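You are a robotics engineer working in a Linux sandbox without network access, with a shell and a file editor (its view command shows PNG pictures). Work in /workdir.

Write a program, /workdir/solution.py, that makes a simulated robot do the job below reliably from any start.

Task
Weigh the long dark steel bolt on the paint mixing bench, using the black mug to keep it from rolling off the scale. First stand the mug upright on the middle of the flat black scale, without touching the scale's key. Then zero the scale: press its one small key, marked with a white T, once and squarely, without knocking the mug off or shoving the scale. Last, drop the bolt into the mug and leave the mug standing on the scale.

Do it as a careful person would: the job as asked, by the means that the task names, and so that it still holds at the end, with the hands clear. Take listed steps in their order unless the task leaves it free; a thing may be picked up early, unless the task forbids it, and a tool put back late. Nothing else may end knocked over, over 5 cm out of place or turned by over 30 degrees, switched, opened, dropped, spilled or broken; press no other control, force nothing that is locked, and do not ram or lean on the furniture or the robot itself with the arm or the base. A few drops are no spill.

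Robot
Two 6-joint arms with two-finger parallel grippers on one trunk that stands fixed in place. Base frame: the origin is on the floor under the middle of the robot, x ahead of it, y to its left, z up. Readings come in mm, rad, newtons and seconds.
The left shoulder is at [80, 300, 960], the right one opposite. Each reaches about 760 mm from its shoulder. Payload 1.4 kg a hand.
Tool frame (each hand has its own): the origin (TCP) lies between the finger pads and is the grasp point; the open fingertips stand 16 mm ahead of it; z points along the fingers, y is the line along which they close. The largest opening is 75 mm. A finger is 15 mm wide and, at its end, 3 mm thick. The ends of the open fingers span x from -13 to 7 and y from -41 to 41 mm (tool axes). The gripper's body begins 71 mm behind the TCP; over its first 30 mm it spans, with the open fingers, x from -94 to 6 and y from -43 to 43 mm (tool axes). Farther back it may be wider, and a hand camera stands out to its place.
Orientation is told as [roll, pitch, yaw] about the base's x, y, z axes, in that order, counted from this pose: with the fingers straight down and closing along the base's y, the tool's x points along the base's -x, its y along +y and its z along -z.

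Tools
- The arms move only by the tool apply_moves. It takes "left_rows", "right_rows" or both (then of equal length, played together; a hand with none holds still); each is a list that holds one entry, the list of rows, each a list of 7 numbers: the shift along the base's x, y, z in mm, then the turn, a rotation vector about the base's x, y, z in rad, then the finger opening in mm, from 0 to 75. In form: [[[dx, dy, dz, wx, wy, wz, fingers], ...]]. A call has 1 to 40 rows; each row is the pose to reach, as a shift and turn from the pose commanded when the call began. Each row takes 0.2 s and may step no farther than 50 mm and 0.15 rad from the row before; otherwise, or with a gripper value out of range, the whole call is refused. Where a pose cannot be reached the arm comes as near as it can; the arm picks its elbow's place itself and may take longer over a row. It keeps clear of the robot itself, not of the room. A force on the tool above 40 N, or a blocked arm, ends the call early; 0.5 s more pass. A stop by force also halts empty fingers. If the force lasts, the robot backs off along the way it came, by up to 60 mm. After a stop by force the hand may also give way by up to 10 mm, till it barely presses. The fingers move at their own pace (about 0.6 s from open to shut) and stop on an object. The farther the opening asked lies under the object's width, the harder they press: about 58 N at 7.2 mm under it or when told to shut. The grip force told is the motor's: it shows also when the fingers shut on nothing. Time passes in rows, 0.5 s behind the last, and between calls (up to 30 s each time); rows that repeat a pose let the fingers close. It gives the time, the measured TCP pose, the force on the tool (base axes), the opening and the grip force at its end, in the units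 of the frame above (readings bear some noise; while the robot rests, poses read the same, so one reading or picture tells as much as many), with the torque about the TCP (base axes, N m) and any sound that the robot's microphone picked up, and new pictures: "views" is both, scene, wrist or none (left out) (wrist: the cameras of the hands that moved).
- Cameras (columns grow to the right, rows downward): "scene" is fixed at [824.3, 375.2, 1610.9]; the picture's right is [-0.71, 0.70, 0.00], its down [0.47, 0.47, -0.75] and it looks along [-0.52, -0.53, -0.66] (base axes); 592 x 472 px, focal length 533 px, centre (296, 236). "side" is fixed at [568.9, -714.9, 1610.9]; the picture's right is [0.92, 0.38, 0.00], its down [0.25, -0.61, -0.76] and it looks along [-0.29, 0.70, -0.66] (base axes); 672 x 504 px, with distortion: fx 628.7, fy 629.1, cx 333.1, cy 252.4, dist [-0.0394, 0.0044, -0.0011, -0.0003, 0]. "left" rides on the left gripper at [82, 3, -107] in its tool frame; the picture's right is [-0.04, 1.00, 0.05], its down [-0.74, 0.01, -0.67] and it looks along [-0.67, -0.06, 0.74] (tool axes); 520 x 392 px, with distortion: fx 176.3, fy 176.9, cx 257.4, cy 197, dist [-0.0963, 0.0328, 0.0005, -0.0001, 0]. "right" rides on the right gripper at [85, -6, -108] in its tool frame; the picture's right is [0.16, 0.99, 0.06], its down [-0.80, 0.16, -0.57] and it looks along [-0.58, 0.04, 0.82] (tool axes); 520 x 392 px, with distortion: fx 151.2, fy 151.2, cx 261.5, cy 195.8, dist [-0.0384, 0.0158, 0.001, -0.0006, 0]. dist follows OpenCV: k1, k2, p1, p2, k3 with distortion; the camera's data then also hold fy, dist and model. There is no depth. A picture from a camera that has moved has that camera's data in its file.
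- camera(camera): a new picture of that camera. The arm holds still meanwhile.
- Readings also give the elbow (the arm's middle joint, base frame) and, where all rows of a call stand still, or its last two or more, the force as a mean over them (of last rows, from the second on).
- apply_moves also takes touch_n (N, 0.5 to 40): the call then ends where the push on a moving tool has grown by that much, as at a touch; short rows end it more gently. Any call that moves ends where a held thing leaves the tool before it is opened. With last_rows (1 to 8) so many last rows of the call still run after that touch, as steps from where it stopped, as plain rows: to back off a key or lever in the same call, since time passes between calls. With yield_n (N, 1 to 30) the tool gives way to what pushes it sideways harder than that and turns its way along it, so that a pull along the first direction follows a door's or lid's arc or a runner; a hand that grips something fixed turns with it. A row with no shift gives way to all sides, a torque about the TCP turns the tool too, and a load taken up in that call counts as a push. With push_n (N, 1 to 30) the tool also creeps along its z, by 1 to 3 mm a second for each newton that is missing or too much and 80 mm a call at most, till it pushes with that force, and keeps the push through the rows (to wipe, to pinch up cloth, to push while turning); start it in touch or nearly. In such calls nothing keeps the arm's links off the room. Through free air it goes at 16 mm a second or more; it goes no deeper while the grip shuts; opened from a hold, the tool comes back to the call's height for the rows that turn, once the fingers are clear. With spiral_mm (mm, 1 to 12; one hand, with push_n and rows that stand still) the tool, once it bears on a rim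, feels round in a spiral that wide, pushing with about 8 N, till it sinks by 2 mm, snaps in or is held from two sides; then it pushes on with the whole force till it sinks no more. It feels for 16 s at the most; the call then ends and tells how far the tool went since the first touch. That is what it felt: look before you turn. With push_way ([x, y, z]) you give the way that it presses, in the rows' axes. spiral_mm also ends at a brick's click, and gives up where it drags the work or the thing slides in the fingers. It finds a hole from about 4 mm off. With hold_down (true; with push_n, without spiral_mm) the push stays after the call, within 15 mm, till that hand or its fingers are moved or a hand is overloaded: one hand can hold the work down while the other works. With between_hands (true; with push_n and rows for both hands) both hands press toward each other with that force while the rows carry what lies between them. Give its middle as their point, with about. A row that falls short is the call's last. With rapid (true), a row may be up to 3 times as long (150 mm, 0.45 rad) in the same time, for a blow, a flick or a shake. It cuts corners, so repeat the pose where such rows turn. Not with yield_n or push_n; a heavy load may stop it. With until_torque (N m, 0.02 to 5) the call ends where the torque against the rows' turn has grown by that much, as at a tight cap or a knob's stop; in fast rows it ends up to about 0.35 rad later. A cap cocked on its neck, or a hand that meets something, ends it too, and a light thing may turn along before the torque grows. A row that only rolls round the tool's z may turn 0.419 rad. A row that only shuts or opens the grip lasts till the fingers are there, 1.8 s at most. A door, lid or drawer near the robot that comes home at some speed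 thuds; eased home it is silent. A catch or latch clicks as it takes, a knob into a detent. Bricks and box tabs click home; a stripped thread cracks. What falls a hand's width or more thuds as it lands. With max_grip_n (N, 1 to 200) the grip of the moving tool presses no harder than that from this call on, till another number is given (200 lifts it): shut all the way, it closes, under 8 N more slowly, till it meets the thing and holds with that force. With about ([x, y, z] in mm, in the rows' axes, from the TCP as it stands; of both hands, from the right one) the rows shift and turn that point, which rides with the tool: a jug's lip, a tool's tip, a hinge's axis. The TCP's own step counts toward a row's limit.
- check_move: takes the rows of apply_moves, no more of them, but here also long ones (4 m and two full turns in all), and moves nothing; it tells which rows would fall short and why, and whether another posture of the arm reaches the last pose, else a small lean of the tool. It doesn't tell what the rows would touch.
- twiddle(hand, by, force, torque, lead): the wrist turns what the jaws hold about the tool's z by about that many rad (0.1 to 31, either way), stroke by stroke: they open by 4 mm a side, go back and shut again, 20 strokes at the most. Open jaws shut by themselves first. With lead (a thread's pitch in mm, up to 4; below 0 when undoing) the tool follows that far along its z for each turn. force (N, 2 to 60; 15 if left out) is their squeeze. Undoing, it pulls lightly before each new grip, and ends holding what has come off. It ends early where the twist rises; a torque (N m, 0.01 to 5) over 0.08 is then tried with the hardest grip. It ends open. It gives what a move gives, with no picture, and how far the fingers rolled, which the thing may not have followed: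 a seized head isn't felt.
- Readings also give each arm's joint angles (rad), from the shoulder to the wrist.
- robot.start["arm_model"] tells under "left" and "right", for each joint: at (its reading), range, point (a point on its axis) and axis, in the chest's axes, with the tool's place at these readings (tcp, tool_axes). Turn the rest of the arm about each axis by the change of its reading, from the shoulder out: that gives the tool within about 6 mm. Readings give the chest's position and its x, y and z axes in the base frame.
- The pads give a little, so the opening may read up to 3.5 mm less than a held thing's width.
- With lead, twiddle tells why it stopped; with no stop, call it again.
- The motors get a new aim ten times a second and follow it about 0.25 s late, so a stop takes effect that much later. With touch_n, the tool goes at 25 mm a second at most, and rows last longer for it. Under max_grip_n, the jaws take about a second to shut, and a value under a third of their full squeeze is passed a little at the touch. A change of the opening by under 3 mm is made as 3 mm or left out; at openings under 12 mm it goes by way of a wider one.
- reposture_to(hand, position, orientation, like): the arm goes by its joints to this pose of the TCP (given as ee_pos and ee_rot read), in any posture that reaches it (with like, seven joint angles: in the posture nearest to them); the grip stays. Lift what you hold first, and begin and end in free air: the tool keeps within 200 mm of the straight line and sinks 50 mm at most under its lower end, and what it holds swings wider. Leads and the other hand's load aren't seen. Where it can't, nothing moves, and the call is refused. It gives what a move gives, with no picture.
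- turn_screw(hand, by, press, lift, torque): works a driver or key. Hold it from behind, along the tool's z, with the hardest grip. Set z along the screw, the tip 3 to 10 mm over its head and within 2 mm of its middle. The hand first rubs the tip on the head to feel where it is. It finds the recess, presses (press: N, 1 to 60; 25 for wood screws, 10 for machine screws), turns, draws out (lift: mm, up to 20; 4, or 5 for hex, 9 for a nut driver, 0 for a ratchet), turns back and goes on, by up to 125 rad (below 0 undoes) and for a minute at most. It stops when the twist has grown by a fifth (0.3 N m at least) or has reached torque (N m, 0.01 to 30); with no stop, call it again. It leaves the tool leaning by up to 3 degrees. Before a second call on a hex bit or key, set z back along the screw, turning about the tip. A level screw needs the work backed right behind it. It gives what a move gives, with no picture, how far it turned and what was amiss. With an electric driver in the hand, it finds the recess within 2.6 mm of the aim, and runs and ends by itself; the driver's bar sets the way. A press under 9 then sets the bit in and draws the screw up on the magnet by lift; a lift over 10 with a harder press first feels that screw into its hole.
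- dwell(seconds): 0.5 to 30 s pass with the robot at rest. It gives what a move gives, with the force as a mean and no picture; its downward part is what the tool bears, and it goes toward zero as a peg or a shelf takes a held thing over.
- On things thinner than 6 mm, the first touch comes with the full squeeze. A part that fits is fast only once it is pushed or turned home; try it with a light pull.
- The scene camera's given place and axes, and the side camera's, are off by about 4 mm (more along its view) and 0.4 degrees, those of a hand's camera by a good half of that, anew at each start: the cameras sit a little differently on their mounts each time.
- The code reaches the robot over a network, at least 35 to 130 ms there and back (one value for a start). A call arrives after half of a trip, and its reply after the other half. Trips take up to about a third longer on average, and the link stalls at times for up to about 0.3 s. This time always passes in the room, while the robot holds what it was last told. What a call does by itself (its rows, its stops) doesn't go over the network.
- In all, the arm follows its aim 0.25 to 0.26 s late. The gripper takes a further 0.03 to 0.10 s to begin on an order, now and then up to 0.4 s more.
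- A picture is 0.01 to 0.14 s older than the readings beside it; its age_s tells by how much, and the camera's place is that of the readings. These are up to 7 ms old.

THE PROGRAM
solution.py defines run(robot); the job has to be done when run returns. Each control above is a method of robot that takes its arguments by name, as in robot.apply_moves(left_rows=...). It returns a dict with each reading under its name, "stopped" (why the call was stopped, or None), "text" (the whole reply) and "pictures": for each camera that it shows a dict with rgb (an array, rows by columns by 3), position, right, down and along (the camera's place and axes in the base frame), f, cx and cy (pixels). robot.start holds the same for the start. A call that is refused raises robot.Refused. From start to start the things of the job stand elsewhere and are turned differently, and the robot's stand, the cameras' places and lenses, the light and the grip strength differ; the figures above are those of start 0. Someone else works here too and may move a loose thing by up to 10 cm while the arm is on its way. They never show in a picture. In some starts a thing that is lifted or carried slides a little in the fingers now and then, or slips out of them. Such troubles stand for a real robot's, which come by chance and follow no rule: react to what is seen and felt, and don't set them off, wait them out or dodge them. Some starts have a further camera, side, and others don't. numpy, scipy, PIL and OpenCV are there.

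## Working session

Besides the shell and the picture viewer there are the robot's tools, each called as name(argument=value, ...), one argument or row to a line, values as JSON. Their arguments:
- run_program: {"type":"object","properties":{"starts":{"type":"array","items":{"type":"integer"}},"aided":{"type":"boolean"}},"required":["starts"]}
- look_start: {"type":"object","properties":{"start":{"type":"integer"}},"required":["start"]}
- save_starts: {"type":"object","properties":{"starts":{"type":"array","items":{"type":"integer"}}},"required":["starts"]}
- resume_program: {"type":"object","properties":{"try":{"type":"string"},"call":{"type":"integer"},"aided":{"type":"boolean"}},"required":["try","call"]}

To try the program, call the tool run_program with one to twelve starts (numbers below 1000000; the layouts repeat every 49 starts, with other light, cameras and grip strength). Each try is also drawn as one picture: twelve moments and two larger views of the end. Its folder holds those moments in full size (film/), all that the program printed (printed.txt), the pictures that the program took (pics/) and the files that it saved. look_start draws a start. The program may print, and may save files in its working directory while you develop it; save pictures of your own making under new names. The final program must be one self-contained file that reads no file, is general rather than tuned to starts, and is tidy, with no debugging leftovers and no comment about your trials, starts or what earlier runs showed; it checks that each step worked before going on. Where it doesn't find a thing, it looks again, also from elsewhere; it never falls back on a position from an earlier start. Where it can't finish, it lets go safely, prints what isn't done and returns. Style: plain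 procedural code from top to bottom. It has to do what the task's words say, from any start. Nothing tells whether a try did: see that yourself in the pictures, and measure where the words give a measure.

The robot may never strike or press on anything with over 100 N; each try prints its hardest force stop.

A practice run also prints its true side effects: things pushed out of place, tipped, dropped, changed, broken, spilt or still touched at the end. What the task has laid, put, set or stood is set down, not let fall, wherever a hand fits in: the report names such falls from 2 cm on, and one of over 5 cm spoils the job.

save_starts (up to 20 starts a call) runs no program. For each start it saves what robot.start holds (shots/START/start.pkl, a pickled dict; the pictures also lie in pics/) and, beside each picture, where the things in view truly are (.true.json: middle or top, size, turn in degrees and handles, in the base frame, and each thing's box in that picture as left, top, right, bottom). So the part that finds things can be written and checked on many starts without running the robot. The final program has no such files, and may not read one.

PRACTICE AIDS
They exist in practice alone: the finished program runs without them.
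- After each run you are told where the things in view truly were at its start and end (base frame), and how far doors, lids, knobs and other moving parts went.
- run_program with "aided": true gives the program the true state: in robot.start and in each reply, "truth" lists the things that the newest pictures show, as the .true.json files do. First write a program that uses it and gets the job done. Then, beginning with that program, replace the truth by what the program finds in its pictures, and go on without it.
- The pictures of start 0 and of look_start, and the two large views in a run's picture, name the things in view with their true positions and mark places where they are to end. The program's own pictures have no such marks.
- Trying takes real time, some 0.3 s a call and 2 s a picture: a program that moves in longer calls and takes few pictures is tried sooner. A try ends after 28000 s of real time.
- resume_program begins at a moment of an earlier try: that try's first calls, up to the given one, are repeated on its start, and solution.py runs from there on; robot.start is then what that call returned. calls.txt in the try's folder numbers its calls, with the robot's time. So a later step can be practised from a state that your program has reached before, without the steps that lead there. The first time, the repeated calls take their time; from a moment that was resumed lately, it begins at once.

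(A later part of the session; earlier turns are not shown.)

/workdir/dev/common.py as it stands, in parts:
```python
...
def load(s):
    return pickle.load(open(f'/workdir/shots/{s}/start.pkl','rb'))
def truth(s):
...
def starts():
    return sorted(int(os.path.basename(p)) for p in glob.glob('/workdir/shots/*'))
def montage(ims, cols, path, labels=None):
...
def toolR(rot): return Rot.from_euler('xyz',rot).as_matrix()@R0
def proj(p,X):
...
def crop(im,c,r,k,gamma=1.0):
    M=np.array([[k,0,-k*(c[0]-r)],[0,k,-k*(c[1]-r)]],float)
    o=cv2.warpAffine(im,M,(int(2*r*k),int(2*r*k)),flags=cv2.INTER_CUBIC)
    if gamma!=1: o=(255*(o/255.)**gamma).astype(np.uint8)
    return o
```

```bash
cd /workdir; ls runs/003_start19 runs/003_start19/*/ | head -80 | tr '\n' ' '; head -12 runs/003_start19/printed.txt; head -5 runs/003_start19/calls.txt | cut -c1-300; cd dev; cat > m4.py <<'EOF'
from common import *
L=pickle.load(open('/workdir/runs/003_start19/log.pkl','rb'))
print(L[10]['text'][-600:])
print(L[10].keys())
ims=[];lab=[]
for i in [4,5,6,7,8,9,16,17,19]:
    ims.append(L[i]['pictures'][L[i]['hand']]['rgb']); lab.append(i)
montage(ims,3,'/workdir/view/a.png',lab)
EOF
python3 m4.py
```

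```text
runs/003_start19: calls.txt film film.png log.pkl pics printed.txt solution.py  runs/003_start19/film/: 00_0s.png 01_6s.png 02_12s.png 03_12s.png 04_15s.png 05_21s.png 06_27s.png 07_32s.png 08_33s.png 09_33s.png 10_38s.png 11_43s.png  runs/003_start19/pics/: 000_left.json 000_left.png 000_right.json 000_right.png 000_scene.json 000_scene.png 000_side.json 000_side.png 006_right.json 006_right.png 007_right.json 007_right.png 009_right.json 009_right.png 010_right.json 010_right.png 010_scene.json 010_scene.png 011_right.json 011_right.png 012_right.json 012_right.png 013_right.json 013_right.png 015_right.json 015_right.png 016_right.json 016_right.png 019_left.json 019_left.png 020_left.json 020_left.png 021_left.json 021_left.png 023_left.json 023_left.png 023_scene.json 023_scene.png 024_left.json 024_left.png 025_left.json 025_left.png 026_left.json 026_left.png 028_left.json 028_left.png 029_left.json 029_left.png dict_keys(['stopped', 'text', 'time', 'left_ee_pos', 'left_ee_rot', 'left_force', 'left_moment', 'left_gripper_width', 'left_gripper_force', 'left_joint angles', 'left_elbow', 'right_ee_pos', 'right_ee_rot', 'right_force', 'right_moment', 'right_gripper_width', 'right_gripper_force', 'right_joint angles', 'right_elbow', 'chest position', 'chest axes', 'truth', 'pictures', 'arm_model']) <class 'list'>
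left [ 299.2  244.  1035. ] err [-1.9  1.6 -0.6] [ 0.   -0.17  0.17] F [0.5, -0.4, -0.3] None 75.0
left [ 330  330 1100] err [ 1.2 -1.  -3.7] [ 0.37  1.28 -0.12] F [0.0, -1.6, -1.0] None 75.0
right [ 306.6 -300.4 1035. ] err [-0.1  0.5 -0.8] [-0.   -0.11 -0.06] F [-3.2, 0.5, -3.0] None 75.0
right [ 330 -330 1100] err [-1.6 -0.3 -1.2] [-0.1   0.99 -0.28] F [0.0, 0.4, -1.9] None 75.0
right [ 485.   39. 1068.] err [ -52.8 -124.4   14.8] [  1.52  -3.03 -11.88] F [-6.3, -4.9, -6.0] None 75.0
right [ 485.   39. 1028.] err [ -47.8 -113.7   47.6] [  1.59  -2.99 -10.83] F [-3.1, -2.5, -4.0] None 39.9
right [ 525.   39. 1028.] err [-2.9 -4.1  2.8] [-0.03  0.34 -0.54] F [-2.5, -2.3, 0.5] None 20.1
right [525.  -1. 998.] err [ 6.   4.3 -6.3] [-0.79  0.39  0.04] F [6.0, 4.1, 2.9] None 0.0
right [425. -16. 958.] err [-3.5 -2.2  2.6] [ 0.82 -0.35  0.72] F [-5.8, -4.9, -2.5] None 0.0
right [425. -16. 928.] err [-0.7  0.2 -0.3] [-0.32  0.9  -0.07] F [5.0, 2.9, 3.5] None 0.0
right [ 445.   39. 1038.] err [ -2.7 -22.7 -56.6] [ 10.88  -0.56 -29.67] F [-6.0, -6.5, -3.8] None 0.0
1 2.3 s apply_moves
2 4.1 s apply_moves
3 6.2 s apply_moves
4 8.0 s apply_moves
5 10.6 s apply_moves
t_ee_pos: [442.3, 16.3, 981.4]
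right_ee_rot: [-0.133, -0.274, 1.161]
right_force: [-6.0, -6.5, -3.8]
right_moment: [0.21, -0.23, -0.03]
right_gripper_width: 0.0
right_gripper_force: 39.8
right_joint angles: [0.73, 0.955, 0.0, 0.405, 1.478, 1.58, -0.414]
right_elbow: [234.9, -142.9, 1113.0]
right hand out of reach, approached as far as the arm can: row 5 (row 5: joint 4 at its end (1 is at the shoulder); short by 8.0 mm and 0.052 rad)
right joints allow a turn about the tool's z of: [0.175, -1.571]
chest position: [0.0, 0.0, 959.8]
chest axes: [[1.0, 0.0, 0.0], [0.0, 1.0, 0.0], [0.0, 0.0, 1.0]]
dict_keys(['stopped', 'text', 'time', 'left_ee_pos', 'left_ee_rot', 'left_force', 'left_moment', 'left_gripper_width', 'left_gripper_force', 'left_joint angles', 'left_elbow', 'right_ee_pos', 'right_ee_rot', 'right_force', 'right_moment', 'right_gripper_width', 'right_gripper_force', 'right_joint angles', 'right_elbow', 'right hand out of reach, approached as far as the arm can', "right joints allow a turn about the tool's z of", 'chest position', 'chest axes', 'truth', 'pictures', 'hand'])
```

View /workdir/view/a.png

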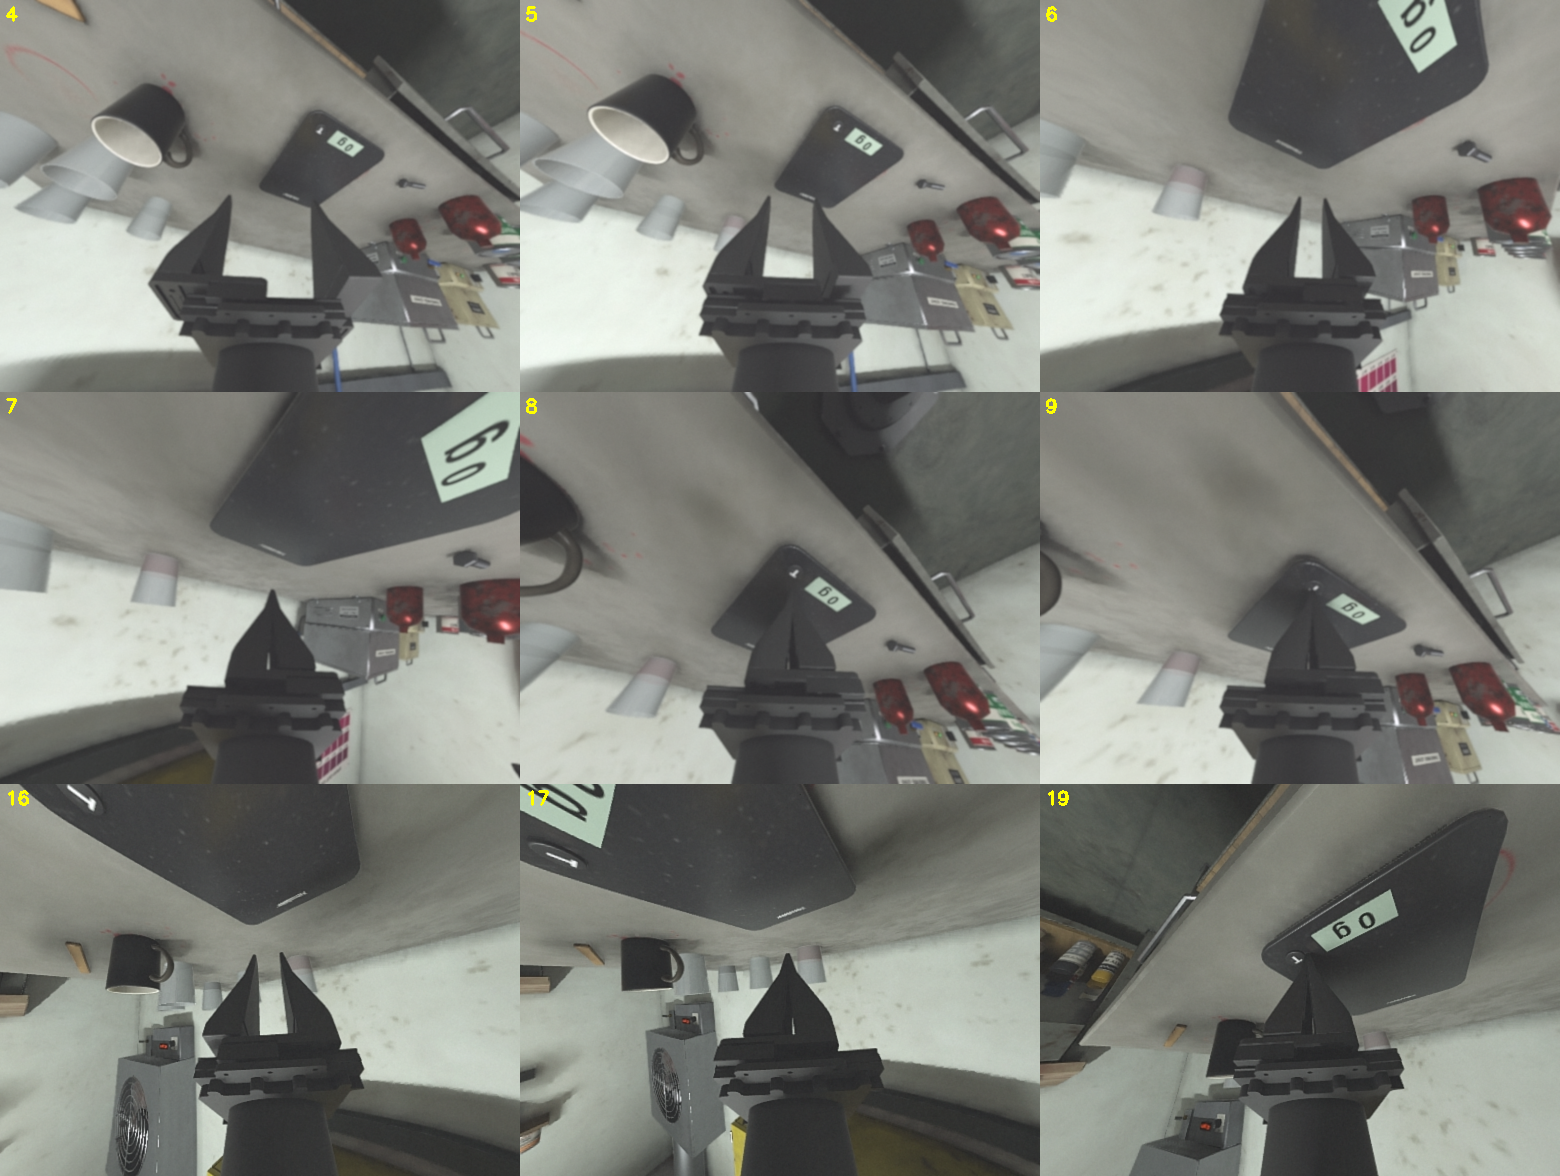

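```bash
cd /workdir/dev; cat >> common.py <<'EOF'
def rz(a):
    return np.array([[np.cos(a),-np.sin(a),0],[np.sin(a),np.cos(a),0],[0,0,1]])
def scale_truth(t):
    p=t['kitchen scale pan']; R=rz(np.radians(p['yaw']+90))
    return np.array(p['top'])-R@[18,0,0],R
def mug_truth(t):
    m=t['mug']; a=np.radians(m['yaw'])
    return np.array(m['centre'])+[-19*np.cos(a),-19*np.sin(a),-47.5],a
def rect(p,o,ax,ay,xs,ys):
    X,Y=np.meshgrid(xs,ys)
    P=o+X.reshape(-1,1)*ax+Y.reshape(-1,1)*ay
    u=proj(p,P).astype(np.float32).reshape(*X.shape,2)
    return cv2.remap(p['rgb'],u[...,0],u[...,1],cv2.INTER_CUBIC)
EOF
cat > m5.py <<'EOF'
from common import *
ims=[]
xs=np.arange(-110,110,0.4); ys=np.arange(-135,135,0.4)
ref=None; acc=[]; sh=[]
for s in [12]+starts():
  for c in ('scene','side'):
    d=load(s); o,R=scale_truth(truth(s)); p=d['pictures'][c]
    if np.linalg.norm(p['position']-o)/p['f']>1.75: continue
    im=rect(p,o,-R[:,1],-R[:,0],xs,ys); g=cv2.cvtColor(im,cv2.COLOR_RGB2GRAY).astype(np.float32)
    if ref is None: ref=g
    r=cv2.matchTemplate(g,ref[480:600,140:470],cv2.TM_CCOEFF_NORMED); _,v,_,l=cv2.minMaxLoc(r)
    if v<0.85: continue
    dx,dy=l[0]-140,l[1]-480; sh.append((dx,dy))
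    acc.append(cv2.warpAffine(im,np.float32([[1,0,-dx],[0,1,-dy]]),im.shape[1::-1],borderMode=cv2.BORDER_REPLICATE))
sh=np.array(sh); print(len(sh),sh.mean(0)*.4,sh.std(0)*.4,np.abs(sh-sh.mean(0)).max(0)*.4)
A=np.median(acc,0).astype(np.uint8)
A=cv2.warpAffine(A,np.float32([[1,0,sh[:,0].mean()],[0,1,sh[:,1].mean()]]),A.shape[1::-1],borderMode=cv2.BORDER_REPLICATE)
L=pickle.load(open('/workdir/runs/003_start19/log.pkl','rb'))
montage([(255*(A/255.)**.7).astype(np.uint8),crop(L[19]['pictures']['left']['rgb'],(300,150),90,3.75,.6),crop(L[4]['pictures']['right']['rgb'],(150,130),70,4.8,.6)],3,'/workdir/view/a.png')
EOF
python3 m5.py
```

```text
24 [-4.17  1.6 ] [5.92 3.17] [14.63  8.4 ]
```

View /workdir/view/a.png

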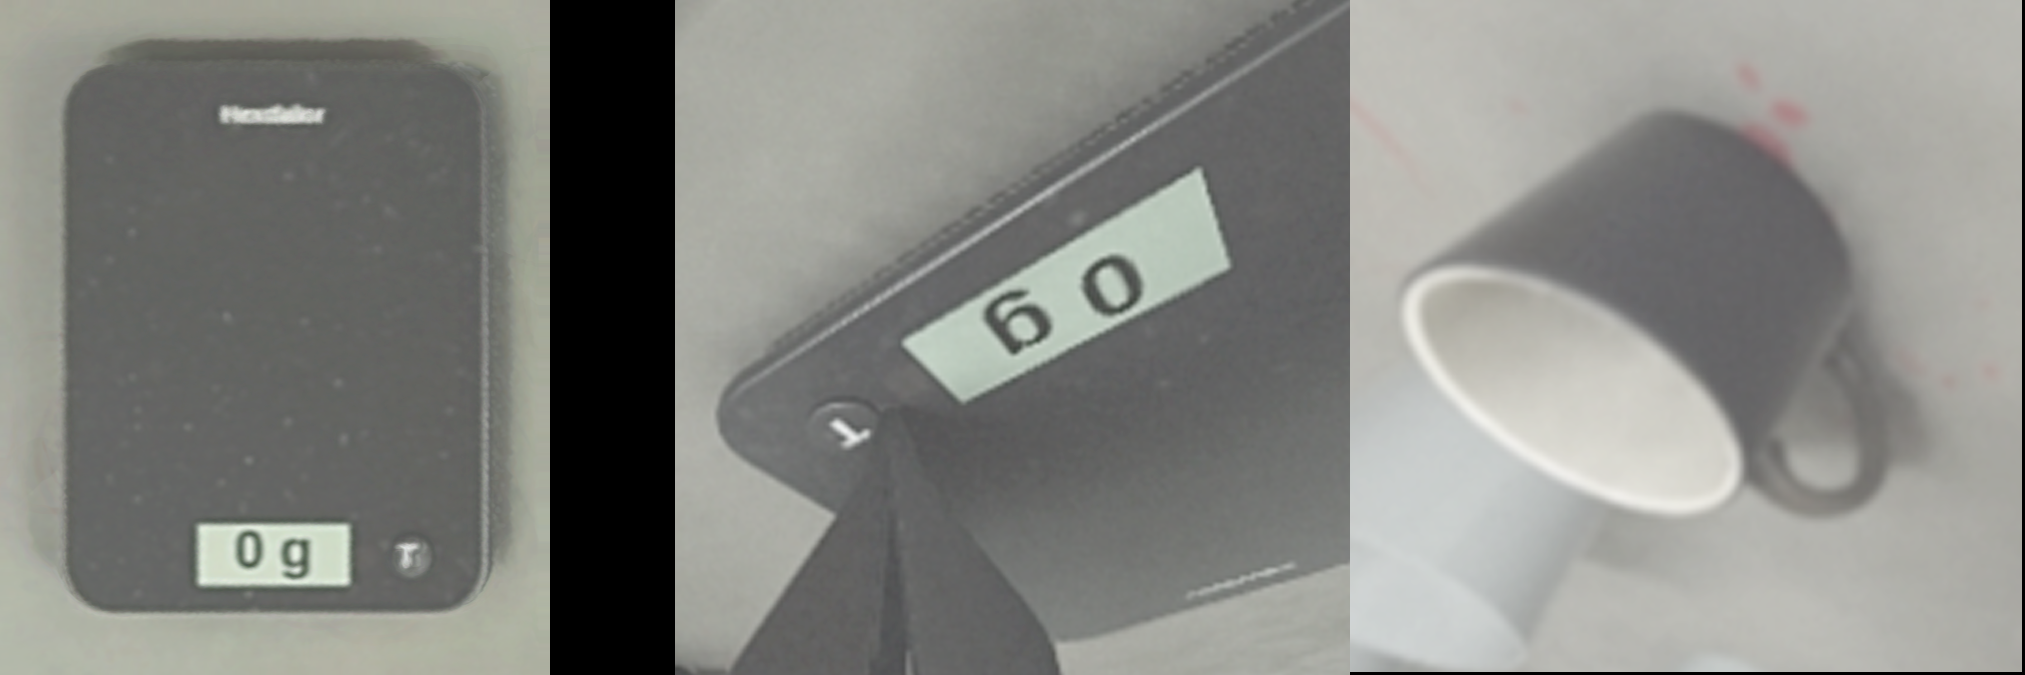

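```bash
cd /workdir/dev; cat > vis0.py <<'EOF'
from common import *
from scipy.optimize import least_squares
import itertools
def gray(p,s=0.7):
    return cv2.GaussianBlur(np.log(p['rgb'].astype(np.float32).mean(2)+15),(0,0),s)
def samp(g,u):
    sh=u.shape[:-1]; u=u.reshape(-1,2)
    from scipy.ndimage import map_coordinates
    return map_coordinates(g,[u[:,1],u[:,0]],order=1,cval=np.nan).reshape(sh)
def rrect(a,b,r,n):
    P=[];O=[]
    for sx in (1,-1):
        for t in np.linspace(-1,1,n)*(1 if r else .85):
            P+=[[sx*a,t*(b-r),0],[t*(a-r),sx*b,0]]; O+=[[sx,0,0],[0,sx,0]]
        if r:
          for sy in (1,-1):
            for t in np.radians([22,45,68]):
                o=np.array([sx*np.cos(t),sy*np.sin(t),0]); P.append([sx*(a-r),sy*(b-r),0]+r*o); O.append(o)
    return np.array(P,float),np.array(O,float)
def scale_model(eye,D=(-87,12.6,31)):
    P,O=rrect(110,85,20,12)
    near=((eye-P)*O).sum(1)>0
    P[near,2]=-17
    w=np.where(near,.3,1.)
    P2,O2=rrect(D[1],D[2],0,8); P2[:,0]+=D[0]
    P=np.r_[P,P2];O=np.r_[O,-O2]; w=np.r_[w,np.full(len(P2),2.)]
    T=np.cross(O,[0,0,1])
    return P,T,O,w
def normals(p,P,T,O):
    u=proj(p,P); t=proj(p,P+.5*T)-u; o=proj(p,P+.5*O)-u
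    n=np.c_[-t[:,1],t[:,0]]; n/=np.linalg.norm(n,axis=1)[:,None]+1e-9
    return u,n*np.sign((n*o).sum(1))[:,None]
def fit(p,model,o,R,draw=None):
    C=p['position']; g=gray(p); gc=gray(p,2)
    P,T,O,w=model(R.T@(C-o))
    u,n=normals(p,o+P@R.T,T@R.T,O@R.T)
    best=(-9,)
    for a in itertools.product(np.radians(np.arange(-8,8.1,1)),repeat=2):
      for b in np.radians([-6,-3,0,3,6]):
        Q=Rot.from_rotvec(a[0]*p['right']+a[1]*p['down']+b*p['along']).as_matrix()
        u=proj(p,C+(o+P@R.T-C)@Q.T)
        sc=np.nansum(w*np.clip(samp(gc,u+3*n)-samp(gc,u-3*n),-.5,.5))
        if sc>best[0]: best=(sc,Q)
    Q=best[1]; o=C+Q@(o-C); R=Q@R
    for rng in (10,7,5,3,2,2):
        P,T,O,w=model(R.T@(C-o))
        u,n=normals(p,o+P@R.T,T@R.T,O@R.T)
        s=np.arange(-rng,rng+.01,.25)
        U=u[:,None]+s[None,:,None]*n[:,None]
        e=np.nan_to_num(np.exp(samp(g,U+.7*n[:,None]))-np.exp(samp(g,U-.7*n[:,None])))
        k=e.argmax(1); ok=(e.max(1)>5)&(k>0)&(k<len(s)-1)
        tgt=u+s[k][:,None]*n
        def res(x):
            v=proj(p,o+x[:3]+P[ok]@(Rot.from_rotvec(x[3:]).as_matrix()@R).T)
            return np.r_[((v-tgt[ok])*n[ok]).sum(1)*w[ok],x[:3]/30,x[3:]/.2]
        r=least_squares(res,np.zeros(6),loss='cauchy',f_scale=max(.6,rng/4),x_scale=[1,1,1,.01,.01,.01])
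        o=o+r.x[:3]; R=Rot.from_rotvec(r.x[3:]).as_matrix()@R
    if draw is not None:
        im=p['rgb'].copy()
        for q,k in zip(proj(p,o+P@R.T),ok):
            if abs(q).max()<2000: cv2.circle(im,tuple(np.round(q).astype(int)),1,(0,255,0) if k else (255,0,0),-1)
        draw.append(im)
    return o,R,ok.mean(),np.median(abs(r.fun))
if __name__=='__main__':
    import sys
    L=pickle.load(open(sys.argv[1]+'/log.pkl','rb')); s=int(sys.argv[1].split('start')[1].strip('/'))
    o0,Rs=scale_truth(truth(s)); ims=[]
    for i,st in enumerate(L):
        h=st['hand']
        if h not in st['pictures']: continue
        p=st['pictures'][h]
        o,R,ok,m=fit(p,scale_model,o0,Rs,ims)
        E=Rs@R.T; T=np.array(st[h+'_ee_pos']); Rt=toolR(st[h+'_ee_rot'])
        w=np.degrees(Rot.from_matrix(E).as_rotvec())
        print(i,h[0],np.array(st[h+'_joint angles'])[[0,1,3,4,5,6]],'dTCP',(o0+E@(T-o)-T).round(1),'rot',w.round(1),'tool',(Rt.T@w).round(1),'%.2f %.2f'%(ok,m))
    montage(ims[:12],4,'/workdir/view/a.png')
EOF
python3 vis0.py ../runs/003_start19
```

```text
4 r [0.53 0.58 0.64 1.51 1.62 0.1 ] dTCP [-1.6 -6.   2.1] rot [-2.1  0.2  1.7] tool [ 1.   1.1 -2.3] 0.86 0.04
5 r [0.55 0.63 0.6  1.51 1.62 0.1 ] dTCP [-1.3 -6.2  1.5] rot [-2.1  0.2  1.6] tool [ 1.   1.1 -2.2] 0.89 0.21
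6 r [0.63 0.95 0.31 1.19 1.57 0.01] dTCP [-5.8 -1.1 -4.7] rot [-3.   0.1  1.6] tool [ 0.8  1.8 -2.7] 0.66 0.07
7 r [ 0.56  0.54  1.3   0.45  1.52 -0.05] dTCP [ 2.6 -2.5  1.9] rot [-2.4 -0.3  1.3] tool [ 0.4  1.2 -2.4] 0.63 0.13
8 r [0.66 0.82 0.74 1.4  1.57 0.02] dTCP [ 0.6 -5.9  2.3] rot [-2.3  0.2  2.1] tool [ 1.3  1.6 -2.4] 0.68 0.23
9 r [0.66 0.62 1.22 0.97 1.58 0.03] dTCP [-0.1 -6.1 -0.2] rot [-2.2 -0.   1.7] tool [ 1.1  1.3 -2.2] 0.58 0.13
10 r [ 0.73  0.95  0.41  1.48  1.58 -0.41] dTCP [-4.8 -5.6 -4.9] rot [-3.3  1.2  2.3] tool [-0.5  3.1 -2.7] 0.95 0.09
11 r [ 0.73  0.97  0.39  1.48  1.58 -0.37] dTCP [-3.8 -3.2  0.1] rot [-2.5  0.3  2.4] tool [ 0.2  2.1 -2.9] 0.91 0.08
12 r [ 0.73  0.97  0.39  1.48  1.58 -0.36] dTCP [-3.9 -3.1 -0.5] rot [-2.3  0.2  2.4] tool [ 0.2  1.8 -2.8] 0.91 0.07
14 l [0.46 0.59 0.62 1.52 1.6  0.07] dTCP [-0.4  8.5  4.6] rot [1.5 1.4 0.4] tool [-0.9  1.8 -0.1] 1.00 0.14
15 l [0.48 0.68 0.55 1.52 1.59 0.07] dTCP [-0.5  7.7  3.3] rot [1.6 1.1 0.4] tool [-1.1  1.7 -0. ] 0.98 0.08
16 l [0.52 0.61 0.96 0.88 1.58 0.  ] dTCP [ 0.1  3.9 -3. ] rot [2.  0.5 1. ] tool [-1.8  1.4  0.1] 0.39 0.07
17 l [ 0.43  0.35  1.55  0.38  1.51 -0.06] dTCP [ 0.2  4.  -4. ] rot [1.3 1.1 0.6] tool [-0.8  1.6  0.1] 0.49 0.07
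18 l [0.69 0.97 0.41 1.5  1.61 0.17] dTCP [-1.5  5.9 -0.2] rot [ 1.9  0.5 -0.1] tool [-1.4  1.4  0.4] 0.75 0.26
19 l [0.72 0.71 1.06 1.04 1.64 0.2 ] dTCP [-0.9  5.9 -0.7] rot [1.7 0.3 0.1] tool [-1.3  1.1  0.3] 0.71 0.25
20 l [0.57 0.8  0.6  1.53 1.59 0.81] dTCP [-2.6  4.1  0.3] rot [2.  0.5 0.2] tool [-2.1  0.   0.1] 0.75 0.43
21 l [0.57 0.8  0.59 1.53 1.59 0.76] dTCP [-2.8  3.9  0.9] rot [2.  0.6 0.5] tool [-2.1  0.2 -0.1] 0.75 0.45
22 l [0.57 0.81 0.58 1.52 1.59 0.73] dTCP [-3.1  3.3  1.1] rot [2.  0.7 0.2] tool [-2.1  0.3  0.2] 0.74 0.42
```

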